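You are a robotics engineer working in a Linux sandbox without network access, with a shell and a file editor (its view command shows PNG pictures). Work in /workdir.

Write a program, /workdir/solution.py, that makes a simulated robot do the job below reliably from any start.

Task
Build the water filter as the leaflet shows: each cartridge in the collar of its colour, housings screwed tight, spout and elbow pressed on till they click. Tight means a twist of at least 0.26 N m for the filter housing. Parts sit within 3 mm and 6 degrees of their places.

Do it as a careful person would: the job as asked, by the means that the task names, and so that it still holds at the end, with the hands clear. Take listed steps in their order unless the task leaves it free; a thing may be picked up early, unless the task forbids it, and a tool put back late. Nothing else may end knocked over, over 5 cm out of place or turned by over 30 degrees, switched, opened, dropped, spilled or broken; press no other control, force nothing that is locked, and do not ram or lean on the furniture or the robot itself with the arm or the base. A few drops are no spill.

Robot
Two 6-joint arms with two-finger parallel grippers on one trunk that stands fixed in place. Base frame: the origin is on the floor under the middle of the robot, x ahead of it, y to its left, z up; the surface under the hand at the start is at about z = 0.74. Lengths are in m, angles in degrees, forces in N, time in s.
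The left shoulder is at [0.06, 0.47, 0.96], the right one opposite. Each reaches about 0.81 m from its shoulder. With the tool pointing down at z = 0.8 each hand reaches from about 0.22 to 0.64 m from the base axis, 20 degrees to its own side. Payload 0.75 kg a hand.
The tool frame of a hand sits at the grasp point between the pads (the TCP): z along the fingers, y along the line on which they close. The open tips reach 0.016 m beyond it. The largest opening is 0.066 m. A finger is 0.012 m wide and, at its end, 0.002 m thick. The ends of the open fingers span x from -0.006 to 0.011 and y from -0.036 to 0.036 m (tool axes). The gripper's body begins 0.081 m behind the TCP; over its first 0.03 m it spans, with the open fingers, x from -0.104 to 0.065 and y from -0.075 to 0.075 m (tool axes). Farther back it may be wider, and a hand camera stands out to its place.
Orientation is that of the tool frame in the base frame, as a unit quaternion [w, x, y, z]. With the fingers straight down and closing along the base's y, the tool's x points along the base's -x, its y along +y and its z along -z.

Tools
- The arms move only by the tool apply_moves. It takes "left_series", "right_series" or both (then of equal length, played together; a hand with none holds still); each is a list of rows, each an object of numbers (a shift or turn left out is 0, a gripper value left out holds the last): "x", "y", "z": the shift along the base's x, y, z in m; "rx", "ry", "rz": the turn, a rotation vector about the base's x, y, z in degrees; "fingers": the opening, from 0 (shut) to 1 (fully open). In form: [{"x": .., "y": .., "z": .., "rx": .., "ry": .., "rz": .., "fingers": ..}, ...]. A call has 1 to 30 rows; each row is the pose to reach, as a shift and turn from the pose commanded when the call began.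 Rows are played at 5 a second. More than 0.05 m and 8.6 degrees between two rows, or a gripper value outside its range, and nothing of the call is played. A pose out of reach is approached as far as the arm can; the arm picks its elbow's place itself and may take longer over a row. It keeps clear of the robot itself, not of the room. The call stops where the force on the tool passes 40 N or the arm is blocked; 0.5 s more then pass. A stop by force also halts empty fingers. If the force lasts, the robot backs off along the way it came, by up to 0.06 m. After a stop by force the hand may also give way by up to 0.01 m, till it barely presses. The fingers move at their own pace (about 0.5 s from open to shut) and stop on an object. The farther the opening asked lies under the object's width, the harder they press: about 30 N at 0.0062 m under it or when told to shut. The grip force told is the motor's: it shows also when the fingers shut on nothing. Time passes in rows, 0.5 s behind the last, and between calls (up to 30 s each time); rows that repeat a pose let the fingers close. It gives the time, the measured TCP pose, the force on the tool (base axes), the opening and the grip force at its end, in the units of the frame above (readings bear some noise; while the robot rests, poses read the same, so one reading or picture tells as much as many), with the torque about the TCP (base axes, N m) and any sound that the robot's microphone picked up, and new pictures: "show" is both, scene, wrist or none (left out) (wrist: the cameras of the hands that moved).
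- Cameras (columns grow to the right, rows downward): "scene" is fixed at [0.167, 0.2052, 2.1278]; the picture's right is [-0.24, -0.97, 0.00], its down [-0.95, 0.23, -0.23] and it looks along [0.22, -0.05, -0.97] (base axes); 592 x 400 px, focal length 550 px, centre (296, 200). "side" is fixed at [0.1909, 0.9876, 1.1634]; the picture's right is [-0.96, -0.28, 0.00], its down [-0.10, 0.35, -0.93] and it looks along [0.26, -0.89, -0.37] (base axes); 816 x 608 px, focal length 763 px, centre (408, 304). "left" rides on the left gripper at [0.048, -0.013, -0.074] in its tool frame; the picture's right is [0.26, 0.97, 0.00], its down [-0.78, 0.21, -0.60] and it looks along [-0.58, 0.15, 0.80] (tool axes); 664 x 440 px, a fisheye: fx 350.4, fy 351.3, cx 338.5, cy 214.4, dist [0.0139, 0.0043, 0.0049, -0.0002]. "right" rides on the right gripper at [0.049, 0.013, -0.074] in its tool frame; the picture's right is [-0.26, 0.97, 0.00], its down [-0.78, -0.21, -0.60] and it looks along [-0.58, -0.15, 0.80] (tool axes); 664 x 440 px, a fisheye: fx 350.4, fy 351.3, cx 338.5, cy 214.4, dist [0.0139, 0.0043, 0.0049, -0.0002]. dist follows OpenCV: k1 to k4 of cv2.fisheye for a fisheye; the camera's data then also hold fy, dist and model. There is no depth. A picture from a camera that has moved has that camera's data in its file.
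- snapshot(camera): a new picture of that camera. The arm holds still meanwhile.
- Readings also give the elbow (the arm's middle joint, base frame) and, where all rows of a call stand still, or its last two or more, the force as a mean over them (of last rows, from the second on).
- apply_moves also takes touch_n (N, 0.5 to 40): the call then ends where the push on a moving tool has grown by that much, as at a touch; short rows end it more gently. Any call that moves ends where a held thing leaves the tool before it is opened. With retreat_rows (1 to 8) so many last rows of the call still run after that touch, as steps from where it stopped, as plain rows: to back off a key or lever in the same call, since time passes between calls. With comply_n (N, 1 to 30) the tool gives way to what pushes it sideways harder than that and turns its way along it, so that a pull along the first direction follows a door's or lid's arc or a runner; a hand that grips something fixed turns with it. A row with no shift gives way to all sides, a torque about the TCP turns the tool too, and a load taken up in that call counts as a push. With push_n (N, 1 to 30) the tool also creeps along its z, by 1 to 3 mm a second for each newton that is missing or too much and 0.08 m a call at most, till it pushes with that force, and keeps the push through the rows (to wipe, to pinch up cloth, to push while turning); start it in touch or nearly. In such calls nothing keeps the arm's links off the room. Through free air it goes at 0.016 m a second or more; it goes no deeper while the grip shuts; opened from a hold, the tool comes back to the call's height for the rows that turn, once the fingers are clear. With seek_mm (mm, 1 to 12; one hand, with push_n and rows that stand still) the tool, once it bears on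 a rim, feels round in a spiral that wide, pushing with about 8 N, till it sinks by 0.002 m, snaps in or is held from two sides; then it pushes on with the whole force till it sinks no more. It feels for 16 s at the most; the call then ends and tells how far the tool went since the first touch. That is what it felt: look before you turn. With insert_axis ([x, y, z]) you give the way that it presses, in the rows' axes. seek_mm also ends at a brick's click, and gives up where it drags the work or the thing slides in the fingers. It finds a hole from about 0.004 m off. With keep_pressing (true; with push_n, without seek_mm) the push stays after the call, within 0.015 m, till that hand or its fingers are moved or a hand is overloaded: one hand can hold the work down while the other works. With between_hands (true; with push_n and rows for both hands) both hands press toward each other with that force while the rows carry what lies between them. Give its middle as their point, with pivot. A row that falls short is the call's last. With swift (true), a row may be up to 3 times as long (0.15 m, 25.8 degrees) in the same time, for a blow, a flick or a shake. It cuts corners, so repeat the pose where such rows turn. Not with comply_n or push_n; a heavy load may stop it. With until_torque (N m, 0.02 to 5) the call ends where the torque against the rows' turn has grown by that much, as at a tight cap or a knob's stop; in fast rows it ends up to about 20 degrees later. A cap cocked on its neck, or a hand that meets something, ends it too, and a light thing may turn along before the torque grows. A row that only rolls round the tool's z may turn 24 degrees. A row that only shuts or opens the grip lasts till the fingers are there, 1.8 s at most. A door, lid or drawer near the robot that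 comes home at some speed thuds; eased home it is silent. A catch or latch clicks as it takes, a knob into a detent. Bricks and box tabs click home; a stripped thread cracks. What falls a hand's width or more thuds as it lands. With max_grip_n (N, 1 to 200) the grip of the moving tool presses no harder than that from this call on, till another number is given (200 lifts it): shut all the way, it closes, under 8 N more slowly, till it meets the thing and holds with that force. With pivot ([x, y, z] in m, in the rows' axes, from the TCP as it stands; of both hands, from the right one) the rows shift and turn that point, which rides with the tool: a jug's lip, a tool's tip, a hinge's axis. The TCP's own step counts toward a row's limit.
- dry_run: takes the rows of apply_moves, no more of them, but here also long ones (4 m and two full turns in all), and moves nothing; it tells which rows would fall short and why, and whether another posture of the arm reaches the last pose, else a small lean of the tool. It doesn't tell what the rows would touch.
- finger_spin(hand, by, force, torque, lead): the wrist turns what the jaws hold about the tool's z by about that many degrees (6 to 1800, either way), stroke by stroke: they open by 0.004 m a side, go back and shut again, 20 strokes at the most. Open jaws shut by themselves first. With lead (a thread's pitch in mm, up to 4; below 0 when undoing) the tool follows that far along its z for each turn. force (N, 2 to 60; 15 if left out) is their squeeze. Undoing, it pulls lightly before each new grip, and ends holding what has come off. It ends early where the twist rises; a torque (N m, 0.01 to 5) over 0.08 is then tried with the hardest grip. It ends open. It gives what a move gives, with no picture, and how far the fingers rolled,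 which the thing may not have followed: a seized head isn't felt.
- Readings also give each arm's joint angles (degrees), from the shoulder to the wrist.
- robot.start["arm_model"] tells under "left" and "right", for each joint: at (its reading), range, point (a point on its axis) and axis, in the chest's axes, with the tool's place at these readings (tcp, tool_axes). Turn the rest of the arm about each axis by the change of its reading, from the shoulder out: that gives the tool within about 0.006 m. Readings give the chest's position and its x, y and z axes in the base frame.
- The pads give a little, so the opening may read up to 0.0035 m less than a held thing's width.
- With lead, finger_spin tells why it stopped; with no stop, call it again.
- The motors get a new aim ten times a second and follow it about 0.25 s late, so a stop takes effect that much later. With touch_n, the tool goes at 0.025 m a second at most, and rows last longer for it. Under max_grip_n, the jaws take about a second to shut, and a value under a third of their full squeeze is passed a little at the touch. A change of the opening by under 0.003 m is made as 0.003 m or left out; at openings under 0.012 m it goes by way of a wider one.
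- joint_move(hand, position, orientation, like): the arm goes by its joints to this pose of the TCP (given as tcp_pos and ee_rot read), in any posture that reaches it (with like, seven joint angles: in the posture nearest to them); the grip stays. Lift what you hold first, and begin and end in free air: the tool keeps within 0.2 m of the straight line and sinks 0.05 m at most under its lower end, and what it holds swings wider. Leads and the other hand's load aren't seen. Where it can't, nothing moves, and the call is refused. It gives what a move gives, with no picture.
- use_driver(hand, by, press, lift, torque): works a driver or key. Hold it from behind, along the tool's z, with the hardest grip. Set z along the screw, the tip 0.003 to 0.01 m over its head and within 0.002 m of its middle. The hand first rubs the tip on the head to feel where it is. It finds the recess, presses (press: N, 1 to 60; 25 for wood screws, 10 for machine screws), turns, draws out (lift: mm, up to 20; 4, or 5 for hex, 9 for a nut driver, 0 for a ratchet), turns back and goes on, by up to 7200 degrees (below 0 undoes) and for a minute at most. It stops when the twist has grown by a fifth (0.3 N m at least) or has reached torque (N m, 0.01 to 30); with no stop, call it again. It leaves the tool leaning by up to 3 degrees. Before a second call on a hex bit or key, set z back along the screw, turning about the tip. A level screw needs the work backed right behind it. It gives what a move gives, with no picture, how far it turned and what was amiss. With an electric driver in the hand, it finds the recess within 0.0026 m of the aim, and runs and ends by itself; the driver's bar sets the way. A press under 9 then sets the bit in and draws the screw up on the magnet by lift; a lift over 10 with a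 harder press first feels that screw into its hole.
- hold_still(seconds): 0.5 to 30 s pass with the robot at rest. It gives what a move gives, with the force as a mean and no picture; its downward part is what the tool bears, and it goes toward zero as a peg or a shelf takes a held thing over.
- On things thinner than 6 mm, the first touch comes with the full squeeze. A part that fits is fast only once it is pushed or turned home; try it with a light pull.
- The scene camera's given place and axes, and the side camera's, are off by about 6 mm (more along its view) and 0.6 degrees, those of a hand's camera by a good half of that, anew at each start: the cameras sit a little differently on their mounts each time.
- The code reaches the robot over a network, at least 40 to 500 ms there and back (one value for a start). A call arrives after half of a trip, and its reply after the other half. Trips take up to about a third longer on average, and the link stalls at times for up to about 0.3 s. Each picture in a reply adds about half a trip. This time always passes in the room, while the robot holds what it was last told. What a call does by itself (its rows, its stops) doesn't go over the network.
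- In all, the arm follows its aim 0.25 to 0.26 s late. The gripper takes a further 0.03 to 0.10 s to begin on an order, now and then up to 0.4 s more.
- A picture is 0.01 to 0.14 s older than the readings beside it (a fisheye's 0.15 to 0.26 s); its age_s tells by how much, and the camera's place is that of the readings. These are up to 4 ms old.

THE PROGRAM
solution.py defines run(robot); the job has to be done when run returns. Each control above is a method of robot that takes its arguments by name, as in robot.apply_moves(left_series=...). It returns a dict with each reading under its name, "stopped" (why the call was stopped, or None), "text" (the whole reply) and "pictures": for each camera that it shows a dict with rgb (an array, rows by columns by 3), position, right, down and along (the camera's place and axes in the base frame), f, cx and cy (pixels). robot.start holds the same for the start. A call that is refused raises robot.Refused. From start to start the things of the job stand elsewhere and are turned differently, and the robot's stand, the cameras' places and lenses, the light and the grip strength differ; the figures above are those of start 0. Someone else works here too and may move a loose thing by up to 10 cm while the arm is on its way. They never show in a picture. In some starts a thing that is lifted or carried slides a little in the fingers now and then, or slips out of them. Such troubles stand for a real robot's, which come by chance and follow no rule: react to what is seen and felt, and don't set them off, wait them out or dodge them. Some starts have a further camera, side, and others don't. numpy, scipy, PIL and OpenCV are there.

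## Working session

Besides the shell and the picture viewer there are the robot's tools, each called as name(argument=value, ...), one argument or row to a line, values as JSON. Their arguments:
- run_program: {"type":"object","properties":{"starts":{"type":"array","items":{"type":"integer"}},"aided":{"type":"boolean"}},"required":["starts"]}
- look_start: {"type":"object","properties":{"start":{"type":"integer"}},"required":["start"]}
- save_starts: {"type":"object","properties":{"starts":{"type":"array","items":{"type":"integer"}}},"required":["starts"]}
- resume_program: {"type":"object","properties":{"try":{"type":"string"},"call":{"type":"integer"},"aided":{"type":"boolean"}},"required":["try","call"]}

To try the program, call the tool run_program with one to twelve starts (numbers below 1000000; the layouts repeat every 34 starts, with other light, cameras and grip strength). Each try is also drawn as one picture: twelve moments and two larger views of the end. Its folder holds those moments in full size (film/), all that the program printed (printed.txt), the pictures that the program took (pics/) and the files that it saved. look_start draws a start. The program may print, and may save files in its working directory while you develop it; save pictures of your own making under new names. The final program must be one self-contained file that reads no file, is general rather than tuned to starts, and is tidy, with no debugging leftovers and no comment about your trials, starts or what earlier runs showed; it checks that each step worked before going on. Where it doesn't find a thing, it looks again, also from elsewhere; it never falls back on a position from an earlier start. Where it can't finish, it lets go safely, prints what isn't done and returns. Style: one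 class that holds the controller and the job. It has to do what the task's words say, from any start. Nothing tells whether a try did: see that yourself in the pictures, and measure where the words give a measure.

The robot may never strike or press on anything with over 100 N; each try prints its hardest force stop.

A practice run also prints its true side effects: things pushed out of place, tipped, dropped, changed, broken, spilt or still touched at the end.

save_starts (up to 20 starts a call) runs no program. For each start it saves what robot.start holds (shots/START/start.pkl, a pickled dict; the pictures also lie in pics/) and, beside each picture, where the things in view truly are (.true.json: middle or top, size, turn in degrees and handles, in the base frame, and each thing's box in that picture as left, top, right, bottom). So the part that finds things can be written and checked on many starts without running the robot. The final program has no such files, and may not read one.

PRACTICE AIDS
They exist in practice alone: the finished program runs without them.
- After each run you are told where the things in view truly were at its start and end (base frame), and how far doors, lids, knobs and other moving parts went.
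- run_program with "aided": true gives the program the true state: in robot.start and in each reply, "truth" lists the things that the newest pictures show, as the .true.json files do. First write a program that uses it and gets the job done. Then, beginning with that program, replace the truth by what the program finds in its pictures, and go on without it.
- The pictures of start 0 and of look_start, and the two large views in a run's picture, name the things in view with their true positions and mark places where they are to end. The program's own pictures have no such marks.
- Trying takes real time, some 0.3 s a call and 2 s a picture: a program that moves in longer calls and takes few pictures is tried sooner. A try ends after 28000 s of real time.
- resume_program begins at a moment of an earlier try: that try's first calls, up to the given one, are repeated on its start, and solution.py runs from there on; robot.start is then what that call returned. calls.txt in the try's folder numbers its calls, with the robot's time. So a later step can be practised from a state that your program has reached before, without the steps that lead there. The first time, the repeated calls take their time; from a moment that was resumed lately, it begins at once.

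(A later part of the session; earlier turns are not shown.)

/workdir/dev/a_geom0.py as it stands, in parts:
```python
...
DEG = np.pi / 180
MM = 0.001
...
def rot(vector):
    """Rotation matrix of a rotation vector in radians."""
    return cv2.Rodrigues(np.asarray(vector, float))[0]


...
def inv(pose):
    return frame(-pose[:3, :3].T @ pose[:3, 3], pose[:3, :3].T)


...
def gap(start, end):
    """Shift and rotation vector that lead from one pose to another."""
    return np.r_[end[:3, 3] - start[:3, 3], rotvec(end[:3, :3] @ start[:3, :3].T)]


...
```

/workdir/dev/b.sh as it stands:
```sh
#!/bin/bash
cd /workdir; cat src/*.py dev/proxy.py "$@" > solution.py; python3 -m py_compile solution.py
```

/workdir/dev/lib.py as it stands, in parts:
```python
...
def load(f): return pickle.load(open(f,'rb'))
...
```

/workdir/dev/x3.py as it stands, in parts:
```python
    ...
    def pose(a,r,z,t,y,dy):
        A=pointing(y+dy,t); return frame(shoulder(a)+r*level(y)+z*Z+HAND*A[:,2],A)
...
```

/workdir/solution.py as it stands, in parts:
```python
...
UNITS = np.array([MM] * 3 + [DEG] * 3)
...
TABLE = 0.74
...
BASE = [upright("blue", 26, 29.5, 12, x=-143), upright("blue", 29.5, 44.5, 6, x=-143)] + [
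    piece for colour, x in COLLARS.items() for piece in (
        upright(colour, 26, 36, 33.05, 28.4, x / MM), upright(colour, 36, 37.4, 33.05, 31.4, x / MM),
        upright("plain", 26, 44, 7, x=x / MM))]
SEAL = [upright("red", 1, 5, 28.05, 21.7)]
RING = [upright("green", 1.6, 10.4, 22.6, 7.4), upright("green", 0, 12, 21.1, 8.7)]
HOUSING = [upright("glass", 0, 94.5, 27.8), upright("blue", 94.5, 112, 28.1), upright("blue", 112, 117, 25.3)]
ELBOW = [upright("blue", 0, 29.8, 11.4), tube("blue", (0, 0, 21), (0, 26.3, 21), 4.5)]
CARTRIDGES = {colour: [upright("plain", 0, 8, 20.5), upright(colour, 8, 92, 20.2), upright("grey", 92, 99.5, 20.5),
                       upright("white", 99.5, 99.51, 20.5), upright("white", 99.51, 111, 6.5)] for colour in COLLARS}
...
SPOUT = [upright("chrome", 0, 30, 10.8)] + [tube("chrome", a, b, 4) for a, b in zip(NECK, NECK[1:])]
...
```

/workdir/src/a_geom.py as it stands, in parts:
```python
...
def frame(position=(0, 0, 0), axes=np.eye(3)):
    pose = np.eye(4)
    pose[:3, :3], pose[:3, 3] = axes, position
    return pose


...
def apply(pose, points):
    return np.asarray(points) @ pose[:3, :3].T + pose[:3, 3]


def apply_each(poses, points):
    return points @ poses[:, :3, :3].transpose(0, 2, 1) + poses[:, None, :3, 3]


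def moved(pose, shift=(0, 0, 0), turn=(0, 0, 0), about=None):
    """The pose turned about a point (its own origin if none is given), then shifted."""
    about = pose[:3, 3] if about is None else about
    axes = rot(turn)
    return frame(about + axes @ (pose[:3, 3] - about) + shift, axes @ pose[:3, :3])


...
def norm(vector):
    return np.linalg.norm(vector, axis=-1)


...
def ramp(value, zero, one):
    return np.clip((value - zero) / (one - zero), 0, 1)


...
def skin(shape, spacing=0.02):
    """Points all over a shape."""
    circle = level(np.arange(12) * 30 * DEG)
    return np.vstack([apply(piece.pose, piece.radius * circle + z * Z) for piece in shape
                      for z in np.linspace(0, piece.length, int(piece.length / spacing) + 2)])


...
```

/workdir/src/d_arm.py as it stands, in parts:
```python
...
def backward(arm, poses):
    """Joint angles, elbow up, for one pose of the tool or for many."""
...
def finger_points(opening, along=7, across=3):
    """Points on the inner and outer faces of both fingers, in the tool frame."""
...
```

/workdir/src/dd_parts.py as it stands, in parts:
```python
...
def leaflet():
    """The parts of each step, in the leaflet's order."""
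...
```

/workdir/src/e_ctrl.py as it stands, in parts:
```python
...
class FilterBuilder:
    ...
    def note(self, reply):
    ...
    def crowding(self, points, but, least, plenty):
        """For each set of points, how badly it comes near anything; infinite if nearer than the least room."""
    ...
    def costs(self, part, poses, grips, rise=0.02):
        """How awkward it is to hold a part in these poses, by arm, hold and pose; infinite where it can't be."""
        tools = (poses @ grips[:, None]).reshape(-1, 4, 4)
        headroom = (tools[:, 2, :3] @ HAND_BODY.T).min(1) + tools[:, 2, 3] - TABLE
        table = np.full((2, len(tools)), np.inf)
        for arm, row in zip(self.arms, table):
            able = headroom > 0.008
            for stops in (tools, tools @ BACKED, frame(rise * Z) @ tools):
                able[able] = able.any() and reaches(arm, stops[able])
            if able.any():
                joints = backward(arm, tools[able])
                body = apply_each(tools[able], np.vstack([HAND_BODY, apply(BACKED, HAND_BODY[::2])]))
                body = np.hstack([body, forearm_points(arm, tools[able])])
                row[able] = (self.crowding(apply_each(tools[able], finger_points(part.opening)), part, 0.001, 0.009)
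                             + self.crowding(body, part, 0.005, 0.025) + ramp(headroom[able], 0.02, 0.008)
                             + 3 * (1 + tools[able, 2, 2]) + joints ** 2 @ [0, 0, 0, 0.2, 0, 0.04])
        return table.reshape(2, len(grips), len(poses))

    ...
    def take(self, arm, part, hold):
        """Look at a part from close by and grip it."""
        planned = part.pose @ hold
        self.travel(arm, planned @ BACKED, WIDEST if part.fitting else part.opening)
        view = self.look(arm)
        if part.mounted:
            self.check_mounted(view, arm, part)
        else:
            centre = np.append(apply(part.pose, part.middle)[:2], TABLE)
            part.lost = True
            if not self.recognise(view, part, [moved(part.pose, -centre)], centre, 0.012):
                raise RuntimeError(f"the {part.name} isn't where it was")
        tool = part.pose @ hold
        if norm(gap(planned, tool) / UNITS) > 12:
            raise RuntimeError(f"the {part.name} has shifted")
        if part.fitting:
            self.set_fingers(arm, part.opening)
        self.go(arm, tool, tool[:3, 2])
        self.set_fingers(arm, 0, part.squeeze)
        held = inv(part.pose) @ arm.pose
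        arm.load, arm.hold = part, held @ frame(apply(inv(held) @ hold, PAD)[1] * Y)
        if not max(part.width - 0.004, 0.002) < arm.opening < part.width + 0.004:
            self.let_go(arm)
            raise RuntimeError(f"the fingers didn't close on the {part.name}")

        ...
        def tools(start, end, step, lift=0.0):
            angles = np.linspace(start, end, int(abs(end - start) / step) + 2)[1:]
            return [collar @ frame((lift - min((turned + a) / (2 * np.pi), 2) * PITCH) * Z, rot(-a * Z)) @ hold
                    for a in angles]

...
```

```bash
        while not twists or (twists[-1] < 0.7 and min(([0] * 4 + twists)[-4:]) < 0.5):
            if turned > 1500 * DEG:
                self.let_go(arm)
                raise RuntimeError("the housing doesn't get tight")
            if angle > share * STROKE - 2 * DEG:
                self.set_fingers(arm, WIDEST)
                self.play(arm, tools(angle, angle, 1, 0.025) + tools(angle, 0, 8 * DEG, 0.025))
                turned, angle = turned + angle, 0.0
                self.go(arm, tools(0, 0, 1)[0], -Z)
                self.set_fingers(arm, 0)
                self.check_load(arm)
            if twists is not None and (len(twists) < 6 or twists[-1] > 0.4):
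                self.play(arm, tools(angle, angle + 2.5 * DEG, 1), push=4)
                angle, twists = angle + 2.5 * DEG, twists + [arm.twist]
            else:
                early = turned + angle < 670 * DEG
                end = min(share * STROKE, 680 * DEG - turned if early else np.inf)
                free = self.play(arm, tools(angle, end, (8 if early else 3) * DEG), push=4, until_torque=0.35)
                reached = -heading((inv(collar) @ arm.pose @ inv(hold))[:3, 0])
                angle, twists = (end, None) if free else (wrap(reached - STROKE / 2) + STROKE / 2, [])
        self.let_go(arm)
        if self.check_mounted(self.look(arm), arm, part) > 0.003:
            raise RuntimeError("the housing is tight but not down")

    def press(self, part):
        """Swivel a fitting on its stub until it points the right way, and press it on until it clicks."""
        def yaw():
            return wrap(heading((inv(self.base) @ part.pose)[:3, 0]) - np.pi / 2) + np.pi / 2

        self.clicked = False
        for _ in range(6):
            arm, hold, share = self.best_stroke(part, -yaw())
            self.take(arm, part, hold)
            angles = np.linspace(yaw(), yaw() * (1 - share), int(abs(yaw()) / (7 * DEG)) + 2)[1:]
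            poses = list(self.base @ frame([part.slot, 0, part.release]) @ spins(angles) @ arm.hold)
            self.play(arm, poses, push=0)
            if share == 1:
                for force in range(8, 33, 4):
                    self.play(arm, poses[-1:], push=force)
                    if self.clicked:
                        break
                self.play(arm, poses[-1:], part.opening, push=0)
            self.let_go(arm)
            self.check_mounted(self.look(arm), arm, part)
            if self.clicked and abs(yaw()) < 3.5 * DEG:
                return
        raise RuntimeError(f"the {part.name} doesn't click home")

    # ------------------------------------------------------------ the job

    def advance(self, parts):
        """Make one move toward having these parts mounted."""
        for part in self.parts:
            if part.lost:
                self.find(part)
        part = next((part for part in parts if part.mounted), None) or self.choose(parts)
        if not part.mounted:
            other = self.in_the_way(part)
            arm = self.fetch(other or part, aside=bool(other))
            if not arm:
                return
            self.insert(arm)
            self.check_mounted(self.look(arm), arm, part)
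        if part.shape is HOUSING:
            self.screw(part)
        if part.fitting:
            self.press(part)
        part.done = True

    def empty_hands(self):
        """Lay down on a free spot whatever is still held."""
        for arm in self.arms:
            part = arm.load
            if part and not part.mounted:
                here = np.array([[0 if other is arm else np.inf] for other in self.arms])
                there = self.goal_costs(part, part.holds).min(2).clip(max=50)
                _, pose, _ = self.free_spot(part, arm.hold[None], here, there)
                self.lay_down(arm, part.pose if pose is None else pose)
            elif part:
                self.let_go(arm)

    def build(self):
        self.find_base()
        self.survey()
        self.assemble()

    def assemble(self):
        for step in self.steps:
            for _ in range(14):
                parts = [part for part in step if not part.done]
                if not parts:
                    break
                try:
                    self.empty_hands()
                    self.advance(parts)
                except (RuntimeError, self.robot.Refused) as trouble:
                    print(f"Trying again: {trouble}.")
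            else:
                raise RuntimeError("too many tries")

    def run(self):
        for stage in (self.build, self.empty_hands, lambda: [self.park(arm) for arm in self.arms]):
            try:
                stage()
            except (RuntimeError, self.robot.Refused) as trouble:
                print(f"Stopped: {trouble}.")
        missing = [part.name for part in self.parts if not part.done]
        print("Not mounted: " + ", ".join(missing) if missing else "The water filter is built.")


def run(robot):
    FilterBuilder(robot).run()
E
python3 - <<'E'
s=open('/workdir/src/a_geom.py').read()
s=s.replace('import itertools\n','import itertools\nimport re\n').replace('from scipy.optimize import least_squares','from scipy.ndimage import maximum_filter\nfrom scipy.optimize import least_squares, linear_sum_assignment')
s=s.replace('def skin(shape):','def skin(shape, spacing=0.02):').replace('int(piece.length / 0.02) + 2','int(piece.length / spacing) + 2')
open('/workdir/src/a_geom.py','w').write(s)
s=open('/workdir/src/dd_parts.py').read()
s=s.replace('PITCH = 0.0025\n','PITCH, STROKE = 0.0025, 260 * DEG\nRELAY = 2.0                                     # the cost of laying a part down on its way\n')
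open('/workdir/src/dd_parts.py','w').write(s)
s=open('/workdir/src/c_vision.py').read()
a=s.index('def fit('); b=s.index('def find_fingers')
s=s[:a]+'''def fit(view, shape, pose, spread, others=(), about=None, spans=(10, 5, 2.5)):
    """Fit a shape's borders to the edges in a view; gives the pose and the share of border that agrees.

    The spread tells how far the pose may be off, in the frame "about": three lengths in millimetres and
    three angles in degrees.
    """
    about = frame(pose[:3, 3]) if about is None else about
    spread, state = np.multiply(spread, UNITS) + 1e-7, np.zeros(6)

    def placed(change):
        return about @ frame(change[:3], rot(change[3:])) @ inv(about) @ pose

    def misfit(change):
        return ((project(view, apply(placed(change), points)) - pixels) * across).sum(1)[good]

    for span in spans:
        now = placed(state)
        points, normals, colours = outline(shape, now, view.pose[:3, 3], others)
        if len(points) < 8:
            return pose, 0.0
        pixels, across, in_sight, good = find_edges(view, apply(now, points), normals @ now[:3, :3].T, colours, span)
        if good.sum() < 8:
            return pose, 0.0
        state = settle(misfit, state, spread, span / 4)
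    return placed(state), (abs(misfit(state)) < 1.5).sum() / max(in_sight.sum(), 25)


'''+s[b:]
open('/workdir/src/c_vision.py','w').write(s)
E
cat > dev/p1.py <<'E'
exec(open('/workdir/dev/lib.py').read())
NM={'seal':'housing seal','centring ring':'centring ring','housing':'filter housing','elbow':'inlet elbow','yellow cartridge':'sediment cartridge','black cartridge':'carbon cartridge','orange cartridge':'resin cartridge','spout':'swivel spout'}
def tilt(T): return int(round(np.arccos(-T[2,2].clip(-1,1))/DEG))*(1 if T[2,0]<=1e-6 else -1)
class Sim(FilterBuilder):
    def __init__(s,n,face):
        s.arms=[SimpleNamespace(hand=h,errors=np.zeros(15),load=None,hold=None) for h in SIDES]; s.active=s.arms[0]
        s.steps=leaflet(); s.parts=sum(s.steps,[]); T=things(n); s.base=tp([t for t in T if t['name']=='filter base'][0]); s.out=[]
        s.robot=SimpleNamespace(Refused=KeyError)
        for p in s.parts:
            t=next((t for t in T if t['name']==NM[p.name]),None)
            if t is None: p.pose=s.base@frame([p.slot,0,p.seat]); p.lost=False; p.done=p.mounted=True; p.pose[2,3]-=1; s.out.append('MISSING '+p.name); continue
            T.remove(t); p.lost=False
            p.pose=tp(t) if p.shape is not SPOUT else frame([*t['centre'][:2],TABLE],rot((t['yaw']+180*(face==0))*DEG*Z))@p.rests[72*face]
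        pl=[p.pose[:2,3] for p in s.parts if p.shape is not SPOUT]; s.bounds=np.min(pl,0)-.025,np.max(pl,0)+.025
        taken=np.zeros(ROOM.shape[:3],bool)
        for t in T:
            if t['name']!='filter base' and max(t['size'])<.2: taken|=(abs((ROOM-t['centre'])@rot(t['yaw']*DEG*Z))<np.array(t['size'])/2).all(-1)
        c=taken*np.exp((TABLE-ROOM[...,2])/.07); s.danger=np.pad(.6*maximum_filter(c,3)+.4*maximum_filter(c,5),1)
    def take(s,arm,part,hold):
        c=s.costs(part,part.pose[None],hold[None])[int(arm is s.arms[1]),0,0]
        s.out.append(f'{part.name[:2]}:{arm.hand[0]}{tilt(part.pose@hold)}'+(f'({c:.1f})' if c>2 else '')); arm.load=part; arm.hold=hold; s.active=arm
    def lay_down(s,arm,pose): arm.load.pose=pose; arm.load=None; s.out[-1]+='>LAY'
    def insert(s,arm):
        p=arm.load; c=s.goal_costs(p,arm.hold[None])[int(arm is s.arms[1]),0]; p.pose=s.base@s.goals(p)[c.argmin()]; p.pose[2,3]+=p.seat-p.release; p.mounted=True; arm.load=None
        if c.min()>2+2*(p.shape is SEAL): s.out[-1]+=f'>({c.min():.1f})'
        if p.fitting: s.out[-1]+=f'@{STUB_YAWS[c.argmin()]/DEG:.0f},t{tilt(arm.hold)},z{apply(arm.hold,PAD)[2]/MM:.0f}'
    def look(s,a): pass
    def check_mounted(s,*a): pass
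    def screw(s,p): a,h,sh=s.best_stroke(p,-STROKE); s.active=a; s.out[-1]+=f'~{a.hand[0]}{tilt(h)}/{sh*STROKE/DEG:.0f}'
    def press(s,p):
        for k in range(5):
            y=wrap(heading((inv(s.base)@p.pose)[:3,0])-np.pi/2)+np.pi/2+.01
            a,h,sh=s.best_stroke(p,-y); s.take(a,p,h); a.load=None; s.out[-1]='~'+s.out[-1][3:]+f'z{apply(h,PAD)[2]/MM:.0f}'; p.pose=p.pose@spins([-y*sh])[0]
            if sh==1: return
if __name__=='__main__':
  for n in map(int,sys.argv[1:]):
    t0=time.time(); s=Sim(n%34,n//34)
    try: s.assemble()
    except RuntimeError as e: s.out.append(str(e))
    print(n,'%.0fs'%(time.time()-t0),*s.out,flush=True)
E
python3 dev/p1.py 0 1 2 2>&1 | uniq
```

```text
0 20s se:l12 se:l12 se:l0 bl:l0 ye:l0 or:l12 ce:l0 ce:l0 ce:r39 ho:l24~l0/260 ho:r24>LAY ho:l0~l0/260 ho:r45~l24/130 sp:l38@105,t-52,z44 ~r-45z105 ~r30z138 ~r30z138 ~r45z138 el:l35@30,t35,z20 ~l35z20
1 8s se:l12 se:r12 se:l0 bl:l0 ye:l12 or:l12 ce:l0 ce:l12 ce:r0 ho:r12~r12/130 ho:r-24~l0/260 ho:l-12~l0/260 sp:r45@90,t-45,z105 ~r0z138 el:l-35@45,t-35,z20 ~l35z20
2 17s se:l12 se:l0 se:l0 bl:l0 ye:l0 or:l12 ce:l0 ce:l0 sp:r0>LAY ce:r-24 ho:l0~l0/260 ho:r35~l24/130 ho:l45~l0/260 sp:r45@90,t-45,z105 ~r15z138 el:l-35@45,t-35,z20 ~l35z20
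```

```bash
cd /workdir && df -h . | tail -1; ls runs/018_start58/pics | head -8; du -sh runs/018_start58; head -8 runs/018_start58/calls.txt | cut -c1-150
python3 - <<'E'
s=open('/workdir/src/e_ctrl.py').read()
s=s.replace('''        headroom = (tools[:, 2, :3] @ HAND_BODY.T).min(1) + tools[:, 2, 3] - TABLE
''','''        fingers = finger_points(part.opening)
        tips, headroom = ((tools[:, 2, :3] @ points.T).min(1) + tools[:, 2, 3] - TABLE for points in (fingers, HAND_BODY))
''')
s=s.replace("able = headroom > 0.008","able = (headroom > 0.008) & (tips > -0.0035)")
s=s.replace('''(self.crowding(apply_each(tools[able], finger_points(part.opening)), part, 0.001, 0.009)
''','''(self.crowding(apply_each(tools[able], fingers), part, 0.001, 0.009)
                             + ramp(tips[able], 0, -0.003)
''')
s=s.replace('''        tool = part.pose @ hold
        if norm''','''        tool = part.pose @ hold
        ground = min(TABLE, apply(part.pose, skin(part.shape))[:, 2].min() - MM * (part.shape is SEAL))
        tool = moved(tool, max(ground - apply(tool, finger_points(part.opening))[:, 2].min(), 0) * Z)
        if norm''')
open('/workdir/src/e_ctrl.py','w').write(s)
E
cat > dev/proxy.py <<'E'


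import pickle, time, os, sys, copy
np.set_printoptions(precision=1,suppress=True,linewidth=200)
LOGF=open('log.txt','w')
def L(*a): print(re.sub(r'\[ +','[',re.sub(' +',' ',' '.join(map(str,a)))),file=LOGF,flush=True)
_print=print
def print(*a,**k):
    _print(*a,**k)
    if not k: L('!!!',*a)
NM={'seal':'housing seal','centring ring':'centring ring','housing':'filter housing','elbow':'inlet elbow','yellow cartridge':'sediment cartridge','black cartridge':'carbon cartridge','orange cartridge':'resin cartridge','spout':'swivel spout'}
def shname(sh): return next((n for n,s in [('BASE',BASE),('seal',SEAL),('ring',RING),('housing',HOUSING),('elbow',ELBOW),('spout',SPOUT),*CARTRIDGES.items()] if s is sh),'?')
_fit,_search=fit,search
def fit(view,shape,pose,spread,others=(),about=None,spans=(10,5,2.5),**k):
    P,su=_fit(view,shape,pose,spread,others,about,spans,**k); A=frame(pose[:3,3]) if about is None else about
    if hasattr(view,'n'): pickle.dump((view.n,shname(shape),pose,P,su,spread,about,spans,[(shname(a),b) for a,b in others]),FITS); FITS.flush()
    L('F',getattr(view,'n',''),shname(shape),'%.2f'%su,gap(np.eye(4),inv(A)@P@inv(pose)@A)/UNITS); return P,su
def search(view,shape,*a,**k):
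    t=time.time(); r=_search(view,shape,*a,**k); L('S',getattr(view,'n','scene'),shname(shape),*['%.2f %s'%(s,(p[:2,3]/MM).round()) for s,p in r],'%.1fs'%(time.time()-t)); return r
FITS=open('fits.pkl','wb')
class Proxy:
    def __init__(s,r,n=0): s.r=r; s.start=r.start; s.Refused=r.Refused; s.n=n; s.truth=r.start.get('truth'); s.t0=time.time(); s.tbase=None; s.pic=0
    def __getattr__(s,name):
        def f(**kw):
            s.n+=1; t=time.time(); r=getattr(s.r,name)(**kw); dt=time.time()-t
            if r.get('truth'): s.truth=r['truth']; s.tbase=next((t for t in s.truth if t['name']=='filter base'),s.tbase)
            if name=='snapshot': s.pic+=1; L(f'c[{s.n}] snap',kw['camera'],'%.1fs'%dt); return r
            h=kw.get('hand') or ('left' if 'left_series' in kw else 'right')
            extra=[l for l in r['text'].split('\n') if not l.startswith(('clock','left_','right_','chest','left joints','right joints','stops so far'))]
            L(f'c[{s.n}]',h[0],len(kw.get(h+'_series',[])),*[v for k,v in kw.items() if 'series' not in k],'t%.0f'%r['clock'],'%.1fs'%dt,np.array(r[h+'_tcp_pos'])*1e3,'F',np.array(r[h+'_contact_force']).round(),'Mz',r[h+'_moment'][2],'w%.1f/%.0f'%(r[h+'_grip_width']*1e3,r[h+'_grip_force']),*(['**']+extra if extra else []))
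            return r
        return f
class Dev(FilterBuilder):
    def look(s,arm):
        v=super().look(arm); v.n=s.robot.n; p=dict(v.picture); p['rgb']=cv2.imencode('.png',p['rgb'])[1]
        pickle.dump(dict(picture=p,pose=v.pose,table_colour=v.table_colour,tool=arm.pose,opening=arm.opening,truth=s.robot.truth,base=s.base,hand=arm.hand,read=arm.read,hold=arm.hold),open(f'v{s.robot.n:03d}.pkl','wb')); return v
    def go(s,arm,goal,o):
        n=s.robot.n; super().go(arm,goal,o); L('go',s.robot.n-n,gap(goal,arm.pose)/UNITS)
    def dump(s,full=False):
        d={k:v for k,v in s.__dict__.items() if k!='robot'}
        d['views']=[(v.n,v.pose) for v in s.views]
        for a in s.arms: a.sights=[(x[0],x[1],None) for x in a.sights]
        if s.danger is not None: d['danger']=s.danger.astype(np.float16)
        pickle.dump(d,open(f'state{s.robot.n:03d}.pkl','wb')); L('STATE',s.robot.n,'real %.0f'%(time.time()-s.robot.t0))
    def true(s,part):
        c=apply(part.pose,part.middle); B=s.robot.tbase
        t=min([t for t in s.robot.truth or [] if NM[part.name]==t['name']],key=lambda t:norm(np.array(t['centre'])-c),default=None)
        if t is None or B is None: return ''
        W=frame([*B['centre'][:2],.74],rot(B['yaw']*DEG*Z)); loc=apply(inv(W),t['centre'])
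        return f"true {(loc-[part.slot,0,0])[:2]/MM} foot {t['foot_top_z'][0]*1e3-740:.0f} yaw {t['yaw']-B['yaw']:.0f} tilt {t['tilt']} err {(apply(inv(s.base),c)-loc)/MM} B {B['centre'][:2]} {B['yaw']}"
    def survey(s): s.dump(); super().survey()
    def advance(s,parts): s.dump(); super().advance(parts)
    def find(s,part): super().find(part); L('FOUND',part.name,part.pose[:3,3]/MM,part.pose[:3,2],s.true(part))
    def take(s,arm,part,hold):
        T=part.pose@hold; L('TAKE',part.name,arm.hand,'slot',part.slot,'tilt %.0f'%(np.arccos(-T[2,2].clip(-1,1))/DEG*np.sign(1e-3-T[2,0])),'z%.0f'%(apply(hold,PAD)[2]/MM),(backward(arm,T)/DEG).round()); super().take(arm,part,hold); L('TOOK w%.1f'%(arm.opening/MM),s.true(part))
    def screw(s,p): s.dump(); super().screw(p)
    def press(s,p): s.dump(); super().press(p)
    def lay_down(s,arm,pose): L('LAY',pose[:3,3]/MM); super().lay_down(arm,pose)
    def check_mounted(s,view,arm,part):
        try: return super().check_mounted(view,arm,part)
        finally: L('MOUNT',part.name,part.mounted,gap(frame([part.slot,0,part.seat]),inv(s.base)@part.pose)/UNITS,s.true(part))
def restore(robot,f):
    j=Dev.__new__(Dev); j.__dict__.update(pickle.load(open(f,'rb'))); j.robot=Proxy(robot,int(f[-7:-4])); j.views=[]
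    if j.danger is not None: j.danger=j.danger.astype(float)
    for p,q in zip(j.parts,sum(leaflet(),[])):
        keep={k:getattr(p,k) for k in ('pose','lost','mounted','done','slot')}; p.__dict__.update(q.__dict__); p.__dict__.update(keep)
    if 'left_tcp_pos' in robot.start: j.note(robot.start)
    return j
RESUME=None
def run(robot):
    if RESUME:
        j=restore(robot,'/workdir/runs/'+RESUME); j.find_base=lambda:None
        Dev.find_base=lambda s:None; del j.find_base
        if j.danger is not None: Dev.survey=lambda s:None
    else: j=Dev(Proxy(robot))
    j.run(); L('END real %.0f'%(time.time()-j.robot.t0))
E
cat > dev/x1.py <<'E'
_adv=Dev.advance
def adv(s,parts):
    if time.time()-s.robot.t0>1500: raise KeyError('time')
    _adv(s,parts)
Dev.advance=adv
E
dev/b.sh dev/x1.py
```

```text
/dev/vda        252G  2.2G   80G   3% /
000_left.json
000_left.png
000_right.json
000_right.png
000_scene.json
000_scene.png
000_side.json
000_side.png
20M	runs/018_start58
1 6.8 s apply_moves
2 13.8 s apply_moves
3 14.1 s snapshot
4 25.2 s apply_moves
5 26.9 s apply_moves
6 27.3 s snapshot
7 33.4 s apply_moves
8 33.8 s snapshot
```

run_program(
  starts=[1,2,3],
  aided=true,
)

```text
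start 1: the program ran to its end; ended at 313 s after 163 calls; force stops 0; side effects: none; picture: runs/019_start1/film.png
truly, at the start (base frame, m): filter base middle [0.389, 0.071, 0.763], turned -88.0 degrees; housing seal middle [0.279, 0.287, 0.743], turned 21.0 degrees; sediment cartridge middle [0.568, 0.158, 0.795], turned -52.0 degrees; centring ring middle [0.267, 0.178, 0.746], turned -56.0 degrees; housing seal middle [0.388, 0.384, 0.743], turned -83.0 degrees; carbon cartridge middle [0.497, 0.143, 0.795], turned -157.0 degrees; centring ring middle [0.291, -0.015, 0.746], turned 86.0 degrees; housing seal middle [0.259, 0.087, 0.743], turned -61.0 degrees; resin cartridge middle [0.548, 0.239, 0.795], turned 58.0 degrees; centring ring middle [0.454, -0.23, 0.746], turned -8.0 degrees; filter housing middle [0.503, 0.023, 0.798], turned 82.0 degrees; filter housing middle [0.577, -0.257, 0.798], turned -170.0 degrees; filter housing middle [0.557, -0.125, 0.798], turned -130.0 degrees; inlet elbow middle [0.471, 0.282, 0.755], turned -89.0 degrees; swivel spout middle [0.38, -0.203, 0.752], turned 92.0 degrees; spout holder middle [0.395, -0.159, 0.751], turned -88.0 degrees
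truly, at the end (base frame, m): filter base middle [0.389, 0.071, 0.763], turned -88.0 degrees; housing seal middle [0.279, 0.287, 0.743], turned 21.0 degrees; sediment cartridge middle [0.568, 0.158, 0.795], turned -52.0 degrees; centring ring middle [0.267, 0.178, 0.746], turned -56.0 degrees; housing seal middle [0.388, 0.384, 0.743], turned -83.0 degrees; carbon cartridge middle [0.497, 0.143, 0.795], turned -157.0 degrees; centring ring middle [0.291, -0.015, 0.746], turned 86.0 degrees; housing seal middle [0.259, 0.087, 0.743], turned -61.0 degrees; resin cartridge middle [0.548, 0.239, 0.795], turned 58.0 degrees; centring ring middle [0.454, -0.23, 0.746], turned -8.0 degrees; filter housing middle [0.503, 0.023, 0.798], turned 82.0 degrees; filter housing middle [0.577, -0.257, 0.798], turned -170.0 degrees; filter housing middle [0.557, -0.125, 0.798], turned -130.0 degrees; inlet elbow middle [0.471, 0.282, 0.755], turned -89.0 degrees; swivel spout middle [0.38, -0.203, 0.752], turned 92.0 degrees; swivel lug middle [0.273, 0.651, 0.746], turned -90.0 degrees
Trying again: the fingers didn't close on the seal.
Trying again: the fingers didn't close on the seal.
Trying again: the fingers didn't close on the seal.
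Trying again: the fingers didn't close on the seal.
Trying again: the fingers didn't close on the seal.
Trying again: the fingers didn't close on the seal.
Trying again: the fingers didn't close on the seal.
Trying again: the fingers didn't close on the seal.
Trying again: the fingers didn't close on the seal.
Trying again: the fingers didn't close on the seal.
Trying again: the fingers didn't close on the seal.
Trying again: the fingers didn't close on the seal.
Trying again: the fingers didn't close on the seal.
Trying again: the fingers didn't close on the seal.
Stopped: too many tries.
Not mounted: seal, seal, seal, yellow cartridge, black cartridge, orange cartridge, centring ring, centring ring, centring ring, housing, housing, housing, spout, elbow

start 2: the program crashed; ended at 1097 s after 418 calls; force stops 0; side effects: none; picture: runs/019_start2/film.png
truly, at the start (base frame, m): filter base middle [0.459, 0.104, 0.763], turned -88.0 degrees; housing seal middle [0.341, 0.406, 0.743], turned -105.0 degrees; sediment cartridge middle [0.568, 0.318, 0.795], turned 88.0 degrees; centring ring middle [0.343, 0.137, 0.746], turned -102.0 degrees; housing seal middle [0.324, 0.237, 0.743], turned -84.0 degrees; carbon cartridge middle [0.551, 0.399, 0.795], turned -113.0 degrees; centring ring middle [0.329, -0.042, 0.746], turned 153.0 degrees; housing seal middle [0.289, 0.325, 0.743], turned -88.0 degrees; resin cartridge middle [0.436, 0.317, 0.795], turned -106.0 degrees; centring ring middle [0.384, -0.214, 0.746], turned -116.0 degrees; filter housing middle [0.576, 0.214, 0.798], turned -114.0 degrees; filter housing middle [0.619, 0.019, 0.798], turned -121.0 degrees; filter housing middle [0.571, -0.21, 0.798], turned 109.0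 degrees; inlet elbow middle [0.355, 0.314, 0.755], turned -53.0 degrees; swivel spout middle [0.381, -0.178, 0.752], turned 77.0 degrees; knurled clamp nut middle [0.393, -0.285, 0.753], turned -90.0 degrees
truly, at the end (base frame, m): filter base middle [0.459, 0.104, 0.763], turned -88.0 degrees; housing seal middle [0.455, 0.186, 0.769], turned 152.0 degrees; sediment cartridge middle [0.457, 0.185, 0.821], turned 71.0 degrees; centring ring middle [0.456, 0.186, 0.872], turned -96.0 degrees; housing seal middle [0.461, 0.021, 0.769], turned -129.0 degrees; carbon cartridge middle [0.459, 0.104, 0.821], turned -153.0 degrees; centring ring middle [0.493, -0.017, 0.778], turned 113.0 degrees; housing seal middle [0.458, 0.103, 0.769], turned 179.0 degrees; resin cartridge middle [0.461, 0.021, 0.821], turned -71.0 degrees; centring ring middle [0.384, -0.214, 0.746], turned -116.0 degrees; filter housing middle [0.576, 0.214, 0.798], turned -114.0 degrees; filter housing middle [0.619, 0.019, 0.798], turned -121.0 degrees; filter housing middle [0.571, -0.21, 0.798], turned 109.0 degrees; inlet elbow middle [0.355, 0.314, 0.755], turned -53.0 degrees; swivel spout middle [0.381, -0.178, 0.752], turned 77.0 degrees; grind ring middle [0.593, 0.55, 0.76], turned -90.0 degrees
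Trying again: the spout isn't where it was.
Trying again: the spout isn't where it was.
Trying again: the spout has shifted.
Trying again: the spout isn't where it was.
Trying again: the centring ring isn't in its place.
Trying again: a centring ring can't be found.
Trying again: a centring ring can't be found.
Trying again: a centring ring can't be found.
Trying again: a centring ring can't be found.
Trying again: a centring ring can't be found.
Traceback (most recent call last):
  File "solution.py", line 1371, in run
    j.run(); L('END real %.0f'%(time.time()-j.robot.t0))
    ~~~~~^^
  File "solution.py", line 1287, in run
    stage()
    ~~~~~^^
  File "solution.py", line 1268, in build
    self.assemble()
    ~~~~~~~~~~~~~^^
  File "solution.py", line 1278, in assemble
    self.advance(parts)
    ~~~~~~~~~~~~^^^^^^^
  File "solution.py", line 1374, in adv
    if time.time()-s.robot.t0>1500: raise KeyError('time')
                                    ^^^^^^^^^^^^^^^^^^^^^^
KeyError: 'time'

start 3: the program crashed; ended at 1144 s after 502 calls; force stops 0; side effects: none; picture: runs/019_start3/film.png
truly, at the start (base frame, m): filter base middle [0.446, 0.151, 0.763], turned -96.0 degrees; housing seal middle [0.468, 0.378, 0.743], turned 21.0 degrees; sediment cartridge middle [0.317, 0.366, 0.795], turned 68.0 degrees; centring ring middle [0.45, -0.179, 0.746], turned 133.0 degrees; housing seal middle [0.295, 0.272, 0.743], turned -51.0 degrees; carbon cartridge middle [0.631, 0.068, 0.795], turned -29.0 degrees; centring ring middle [0.306, 0.044, 0.746], turned -9.0 degrees; housing seal middle [0.316, 0.138, 0.743], turned -130.0 degrees; resin cartridge middle [0.603, 0.382, 0.795], turned 150.0 degrees; centring ring middle [0.324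, -0.111, 0.746], turned 119.0 degrees; filter housing middle [0.596, 0.151, 0.798], turned 144.0 degrees; filter housing middle [0.559, -0.222, 0.798], turned -93.0 degrees; filter housing middle [0.647, -0.116, 0.798], turned 30.0 degrees; inlet elbow middle [0.631, 0.312, 0.755], turned 1.0 degrees; swivel spout middle [0.517, -0.135, 0.749], turned 85.0 degrees; spout holder middle [0.473, -0.092, 0.751], turned -92.0 degrees
truly, at the end (base frame, m): filter base middle [0.446, 0.151, 0.763], turned -96.0 degrees; housing seal middle [0.453, 0.233, 0.769], turned 18.0 degrees; sediment cartridge middle [0.317, 0.366, 0.795], turned 68.0 degrees; centring ring middle [0.45, -0.179, 0.746], turned 133.0 degrees; housing seal middle [0.453, 0.233, 0.778], turned -41.0 degrees; carbon cartridge middle [0.631, 0.068, 0.795], turned -29.0 degrees; centring ring middle [0.306, 0.044, 0.746], turned -9.0 degrees; housing seal middle [0.445, 0.153, 0.775], turned -123.0 degrees; resin cartridge middle [0.603, 0.382, 0.795], turned 150.0 degrees; centring ring middle [0.324, -0.111, 0.746], turned 119.0 degrees; filter housing middle [0.596, 0.151, 0.798], turned 144.0 degrees; filter housing middle [0.559, -0.222, 0.798], turned -93.0 degrees; filter housing middle [0.647, -0.116, 0.798], turned 30.0 degrees; inlet elbow middle [0.631, 0.312, 0.755], turned 1.0 degrees; swivel spout middle [0.517, -0.135, 0.749], turned 85.0 degrees; grind ring middle [0.593, 0.55, 0.76], turned -90.0 degrees
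Trying again: the seal isn't in its place.
Trying again: the seal isn't in its place.
Trying again: the seal isn't in its place.
Trying again: the seal isn't where it was.
Trying again: a seal can't be found.
Trying again: a seal can't be found.
Trying again: a seal can't be found.
Trying again: a seal can't be found.
Trying again: a seal can't be found.
Trying again: a seal can't be found.
Trying again: a seal can't be found.
Trying again: a seal can't be found.
Traceback (most recent call last):
  File "solution.py", line 1371, in run
    j.run(); L('END real %.0f'%(time.time()-j.robot.t0))
    ~~~~~^^
  File "solution.py", line 1287, in run
    stage()
    ~~~~~^^
  File "solution.py", line 1268, in build
    self.assemble()
    ~~~~~~~~~~~~~^^
  File "solution.py", line 1278, in assemble
    self.advance(parts)
    ~~~~~~~~~~~~^^^^^^^
  File "solution.py", line 1374, in adv
    if time.time()-s.robot.t0>1500: raise KeyError('time')
                                    ^^^^^^^^^^^^^^^^^^^^^^
KeyError: 'time'
```

```bash
cd /workdir; wc -l src/*; grep -n -E "FOUND|STATE" runs/019_start1/log.txt | head -17 | cut -c1-170; grep -n -A22 -m1 TAKE runs/019_start1/log.txt | cut -c1-170
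```

```text
  168 src/a_geom.py
   36 src/b_shapes.py
  246 src/c_vision.py
  126 src/d_arm.py
   61 src/dd_parts.py
  658 src/e_ctrl.py
 1295 total
49:STATE 26 real 120
55:FOUND seal [392.1 383.2 739.7] [0. 0. 1.] true [-394.8 9.9] foot 0 yaw 5 tilt 0 err [-1. 2.2 -0.3] B [0.389, 0.071] -88.0
59:FOUND seal [282.7 285.3 739. ] [-0. 0. 1.] true [-219.7 -102.4] foot 0 yaw 109 tilt 0 err [-0.5 1.5 -1. ] B [0.389, 0.071] -88.0
63:FOUND seal [261. 85.1 739.4] [0. 0. 1.] true [61.5 -129.4] foot 0 yaw 27 tilt 0 err [-0.3 -0.6 -0.6] B [0.389, 0.071] -88.0
70:FOUND centring ring [454.1 -233.4 741.6] [0. -0. 1.] true [221.1 54.5] foot 0 yaw 80 tilt 0 err [1.5 -3.3 1.6] B [0.389, 0.071] -88.0
74:FOUND centring ring [292.8 -16.5 740.6] [-0. 0. 1.] true [82.5 -100.9] foot 0 yaw 174 tilt 0 err [-0.7 -1.1 0.6] B [0.389, 0.071] -88.0
82:FOUND centring ring [269.3 177.3 741.1] [0. -0. 1.] true [-29.2 -118.2] foot 0 yaw 32 tilt 0 err [-1.5 -0.1 1.1] B [0.389, 0.071] -88.0
90:FOUND housing [559.4 -127.6 740.3] [-0. -0. 1.] true [119.7 161.1] foot 0 yaw -42 tilt 0 err [1.2 -1.3 0.8] B [0.389, 0.071] -88.0
96:FOUND housing [577.9 -260.1 739.6] [-0. 0. 1.] true [334.4 176.4] foot 0 yaw -82 tilt 0 err [1.4 -3. 0.1] B [0.389, 0.071] -88.0
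100:FOUND housing [506. 20.6 740.4] [-0. 0. 1.] true [133.9 112.3] foot 0 yaw 170 tilt 0 err [0.2 -0.1 0.9] B [0.389, 0.071] -88.0
107:FOUND orange cartridge [552.8 236. 739. ] [-0. -0. 1.] true [-244.3 164.8] foot 0 yaw 146 tilt 0 err [1.6 2.4 -0.5] B [0.389, 0.071] -88.0
111:FOUND black cartridge [497.9 141.3 739.5] [0. 0. 1.] true [-68.2 110.4] foot 0 yaw -69 tilt 0 err [-0.1 -1.4 0. ] B [0.389, 0.071] -88.0
115:FOUND yellow cartridge [572.1 155. 739.2] [-0. -0. 1.] true [1.3 181.9] foot 0 yaw 36 tilt 0 err [1.7 1.4 -0.3] B [0.389, 0.071] -88.0
122:FOUND elbow [467.4 279.9 738.3] [-0. -0. 1.] true [-65. 89.3] foot 0 yaw -1 tilt 0 err [0.3 1.7 -1.8] B [0.389, 0.071] -88.0
129:FOUND spout [315.8 -234.9 726.7] [0.7 0.7 0.1] true [130.5 -18.6] foot -1 yaw 180 tilt 89 err [-4.7 5.7 -15.2] B [0.389, 0.071] -88.0
130:STATE 47 real 220
146:STATE 57 real 248
131:TAKE seal left slot 0.082 tilt 12 z8 [-66. 43. 8. 3. 27. -8.]
132-c[48] r 28 t160 7.7s [252.4 -697.7 1081.5] F [-1. 2. -5.] Mz -0.11 w66.0/0
133-c[49] l 30 t167 7.3s [315.4 145.6 924.8] F [2. -0. 3.] Mz -0.08 w24.0/0
134-c[50] l 8 t169 2.3s [233.7 84.4 807.3] F [1. -1. 3.] Mz 0.09 w24.0/0
135-c[51] snap left 2.6s
136-S 51 seal 1.00 [261. 85.] 0.0s
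137-F 51 seal 0.93 [0.1 0.6 -0.2 0.2 -0.1 0. ]
138-c[52] l 6 t171 1.5s [233.8 78.8 764.7] F [-2. 7. 3.] Mz 0.04 w24.0/0 ** left hand out of reach, approached as far as the arm can: row 3 (row 3: the arm would meet the
139-c[53] l 4 t172 1.0s [234.2 77.8 764. ] F [-3. 8. 3.] Mz 0.08 w24.0/0 ** left hand out of reach, approached as far as the arm can: row 1 (row 1: the arm would meet the
140-c[54] l 4 t172 0.8s [234.3 77.6 764. ] F [-2. 7. 3.] Mz 0.06 w24.0/0 ** left hand out of reach, approached as far as the arm can: row 1 (row 1: the arm would meet the
141-go 3 [-5. 2.3 7.7 0.1 0.4 -0.8]
142-c[55] l 1 200 t173 1.1s [234.7 77.4 763.9] F [-1. 7. 3.] Mz -0.11 w0.0/20
143-c[56] l 1 200 t174 1.1s [234.4 77.8 763.8] F [-2. 7. 2.] Mz -0.1 w24.0/0
144-c[57] l 5 t176 1.8s [229.6 81.5 814.2] F [4. -8. -5.] Mz 0.03 w24.0/0
145-!!! Trying again: the fingers didn't close on the seal.
146-STATE 57 real 248
147-TAKE seal left slot 0.0 tilt 12 z8 [-67. 43. 8. 3. 27. -9.]
148-c[58] l 8 t179 2.8s [230.5 80.6 805.5] F [-1. 0. 2.] Mz 0.1 w24.0/0
149-c[59] snap left 2.2s
150-S 59 seal 1.00 [261. 86.] 0.0s
151-F 59 seal 0.88 [0.7 -0.8 -0. 0. -0.1 -0. ]
152-c[60] l 6 t180 1.4s [232.4 75.9 764.8] F [-2. 6. 4.] Mz 0.02 w24.0/0 ** left hand out of reach, approached as far as the arm can: row 3 (row 3: the arm would meet the
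153-c[61] l 4 t181 0.9s [232.6 75.7 764.8] F [-3. 6. 4.] Mz -0.01 w24.0/0 ** left hand out of reach, approached as far as the arm can: row 1 (row 1: the arm would meet th
```

```bash
cd /workdir && grep -A50 -m1 TAKE runs/019_start3/log.txt | cut -c1-150; echo; grep -E "^(TAKE|TOOK|MOUNT|!!!|LAY)" runs/019_start2/log.txt | sed 's/ B .*//' | head -42
```

```text
TAKE seal left slot -0.082 tilt 12 z8 [-15. 40. 13. -7. 25. 22.]
c[47] l 17 t136 8.6s [446.5 360.6 804.4] F [0. -1. 4.] Mz 0.03 w23.9/0
c[48] snap left 2.4s
S 48 seal 1.00 [471. 376.] 0.1s
F 48 seal 0.79 [0.9 -0.2 -1. -0. -0.3 -0.1]
c[49] l 6 t138 2.1s [457.1 355. 756.7] F [-6. 1. 3.] Mz 0.09 w23.9/0
c[50] l 4 t139 1.5s [456.3 353.5 756.3] F [-5. 2. 2.] Mz 0.03 w23.9/0
c[51] l 4 t141 1.6s [456.5 355.9 756.3] F [-8. 3. 4.] Mz -0.07 w23.9/0
go 3 [0.3 1.3 0.5 0.3 0. -0. ]
c[52] l 1 200 t142 1.5s [455.8 351.9 756.3] F [-8. 1. 7.] Mz 0.05 w5.3/32
TOOK w5.3 true [-143.1 -1.5] foot 1 yaw 116 tilt 2 err [-3.2 -0.2 -3.5] B [0.446, 0.151] -96.0
c[53] l 15 t146 6.4s [440.4 210.9 811.3] F [1. -1. 4.] Mz 0.04 w5.3/31
c[54] snap left 2.7s
F 54 seal 0.87 [-1.1 -0.2 -1.3 -1.2 -0.9 4.3]
F 54 BASE 0.91 [-0.4 0.4 -1.1 0. -0.2 0.1]
c[55] l 4 t148 3.0s [442.2 213.7 794.1] F [1. -1. 3.] Mz -0.05 w5.3/31
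c[56] l 4 t149 3.3s [442.3 214.4 794.9] F [2. -0. 4.] Mz -0.04 w5.3/31
c[57] l 4 t150 2.6s [440.3 211.8 794.8] F [1. -2. 2.] Mz 0.06 w5.3/31
go 3 [-1.4 -1.2 0.1 0.1 -0.2 -0. ]
c[58] l 1 200 t152 1.7s [439.1 212.8 793.3] F [-3. 1. 3.] Mz 0.04 w24.3/0
c[59] l 5 t153 1.9s [434.1 218.7 843.1] F [7. -6. -3.] Mz -0.02 w24.3/0
c[60] snap left 2.5s
F 60 BASE 0.88 [-0.2 -0.2 -0.5 0.1 -0.2 0. ]
F 60 seal 0.82 [-2.9 -0.2 6.7 -0.9 12.3 -0. ]
MOUNT seal False [0.6 -3.5 6.7 -11.2 7.9 89.6] true [0.7 -1.5] foot 25 yaw 115 tilt 11 err [-0.3 -1.3 1.7] B [0.446, 0.151] -96.0
!!! Trying again: the seal isn't in its place.
STATE 60 real 244
TAKE seal left slot -0.082 tilt 12 z8 [-48. 31. 33. 22. 17. -54.]
c[61] l 12 t157 4.4s [282.9 252.9 805. ] F [1. -2. 4.] Mz 0.01 w24.3/0
c[62] snap left 1.9s
S 62 seal 1.00 [298. 270.] 0.0s
F 62 seal 0.70 [0.3 -0.9 -1.2 0.1 -0.5 -0.1]
c[63] l 6 t160 2.1s [292.1 248.1 757. ] F [-5. 3. 2.] Mz 0.06 w24.3/0
go 1 [-0.2 -0.5 0.2 -0.1 0. 0.1]
c[64] l 1 200 t161 1.6s [292.2 248.1 757. ] F [-4. 2. 2.] Mz 0.03 w5.3/31
TOOK w5.3 true [-21.7 -161.7] foot 1 yaw 43 tilt 1 err [-0.9 -0.6 -2.4] B [0.446, 0.151] -96.0
c[65] l 16 t165 7.9s [454.1 211.8 812.2] F [-1. 2. 3.] Mz 0.0 w5.1/31
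c[66] snap left 2.8s
F 66 seal 0.84 [-0.6 -0. -0.7 -0.7 -1.8 2.4]
F 66 BASE 0.80 [-1.4 0.2 -1.8 0.2 0.1 0.1]
c[67] l 4 t167 3.1s [453.1 206.6 796.2] F [1. -2. 3.] Mz -0.06 w5.1/31
c[68] l 4 t168 2.7s [452.3 208.4 796.2] F [1. -0. 3.] Mz -0.04 w5.1/30
c[69] l 4 t170 3.0s [452.6 209.9 794.6] F [2. -0. 3.] Mz -0.02 w5.1/31
go 3 [-0.3 0.2 -0.6 0. -0. 0.2]
c[70] l 1 200 t171 1.7s [452.5 210.1 794.3] F [1. -2. 3.] Mz 0.04 w24.1/0
c[71] l 5 t172 1.9s [443.8 214.3 843.2] F [7. -6. -4.] Mz 0.05 w24.1/0
c[72] snap left 2.2s
F 72 BASE 0.93 [1.5 -0.5 -0.6 0.1 -0.1 -0.1]
F 72 seal 0.61 [-2.1 0.6 2.6 -8.9 -1.9 -0. ]
MOUNT seal False [0. -2. 2.7 -6. -8.6 105.1] true [-0.3 -1.6] foot 26 yaw 114 tilt 0 err [-0.1 -0.6 2.6] B [0.446, 0.151] -96.0
!!! Trying again: the seal isn't in its place.

TAKE seal left slot -0.082 tilt 12 z8 [-22. 32. 31. 12. 37. -152.]
TOOK w5.5 true [-222.1 -112.5] foot 3 yaw -17 tilt 2 err [-1.8 2.6 -4.6]
MOUNT seal True [-0.3 -0.5 -1.7 0.3 1.2 -15.4] true [-0.1 -1.1] foot 26 yaw 240 tilt 0 err [-0.1 0.6 -1.7]
TAKE seal left slot 0.082 tilt 12 z8 [-46. 33. 28. 0. 17. -1.]
TOOK w5.5 true [-216.6 -130.4] foot 0 yaw -1 tilt 1 err [-3. -0.2 -1.3]
MOUNT seal True [0.3 -0.6 0.1 -0.3 0.3 45.2] true [1. -0.9] foot 26 yaw -41 tilt 0 err [-0.7 0.3 0.1]
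TAKE spout left slot 0.143 tilt 6 z80 [-21. 24. 46. -2. 26. -104.]
!!! Trying again: the spout isn't where it was.
TAKE spout left slot 0.143 tilt -11 z44 [-17. 23. 45. -12. 31. -95.]
!!! Trying again: the spout isn't where it was.
TAKE spout left slot 0.143 tilt 5 z44 [-48. 31. 29. -7. 34. 47.]
!!! Trying again: the spout has shifted.
TAKE spout left slot 0.143 tilt 10 z44 [-46. 28. 35. -21. 21. 64.]
!!! Trying again: the spout isn't where it was.
TAKE seal left slot 0.0 tilt -12 z8 [-39. 34. 28. 2. 41. 5.]
TOOK w5.5 true [-223.9 -164.3] foot 1 yaw 2 tilt 2 err [-2.7 0.9 -2.3]
MOUNT seal True [0.5 -1.1 -0.1 0.7 0.5 0. ] true [1. -1.] foot 26 yaw 267 tilt 0 err [-0.4 -0.1 -0.1]
TAKE yellow cartridge left slot -0.082 tilt 0 z90 [-17. 55. -36. 0. 71. -20.]
TOOK w38.4 true [-128.1 116.4] foot 0 yaw 176 tilt 0 err [-1.9 0.1 -0.2]
MOUNT yellow cartridge True [0.3 1. -1.2 0.2 -0.3 74.8] true [1. 0.8] foot 26 yaw 159 tilt 0 err [-0.7 -0. -0.7]
TAKE orange cartridge left slot 0.082 tilt 12 z90 [-18. 28. 12. -12. 41. 52.]
TOOK w39.7 true [-295.7 -15.6] foot 0 yaw -18 tilt 0 err [0.9 -0.4 -2. ]
MOUNT orange cartridge True [0.8 0.7 -0.8 0.4 -0.4 119.7] true [1. -0.9] foot 26 yaw 17 tilt 0 err [-0.1 1.2 -0.3]
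TAKE black cartridge left slot 0.0 tilt 12 z90 [-10. 41. -10. 6. 48. -26.]
TOOK w39.5 true [-291.6 103.2] foot 0 yaw -25 tilt 0 err [-0.4 -2.9 0.4]
MOUNT black cartridge True [-1. -1.3 0.2 -0.8 0.6 45.2] true [0. -0.] foot 26 yaw -65 tilt 0 err [-0.8 -0.5 0.7]
TAKE centring ring left slot -0.082 tilt 0 z7 [-50. 48. -3. -0. 46. 14.]
TOOK w44.5 true [45. -114.8] foot 0 yaw -14 tilt 0 err [-0.6 -0.2 0.7]
MOUNT centring ring True [-0.3 -0.5 0.8 -0.5 3.6 90. ] true [-0.1 -0.1] foot 126 yaw -8 tilt 0 err [-0. -0.1 0.8]
TAKE centring ring left slot 0.082 tilt 24 z9 [-69. 64. -33. 27. 50. -75.]
TOOK w44.7 true [60.4 -135.1] foot 0 yaw 241 tilt 0 err [-1.6 0.1 -1.1]
MOUNT centring ring False [0. 0. 0. 0. -0. -14.9] true [40.1 29.8] foot 24 yaw 201 tilt 19 err [-40.1 -29.8 94. ]
!!! Trying again: the centring ring isn't in its place.
!!! Trying again: a centring ring can't be found.
!!! Trying again: a centring ring can't be found.
!!! Trying again: a centring ring can't be found.
!!! Trying again: a centring ring can't be found.
!!! Trying again: a centring ring can't be found.
```

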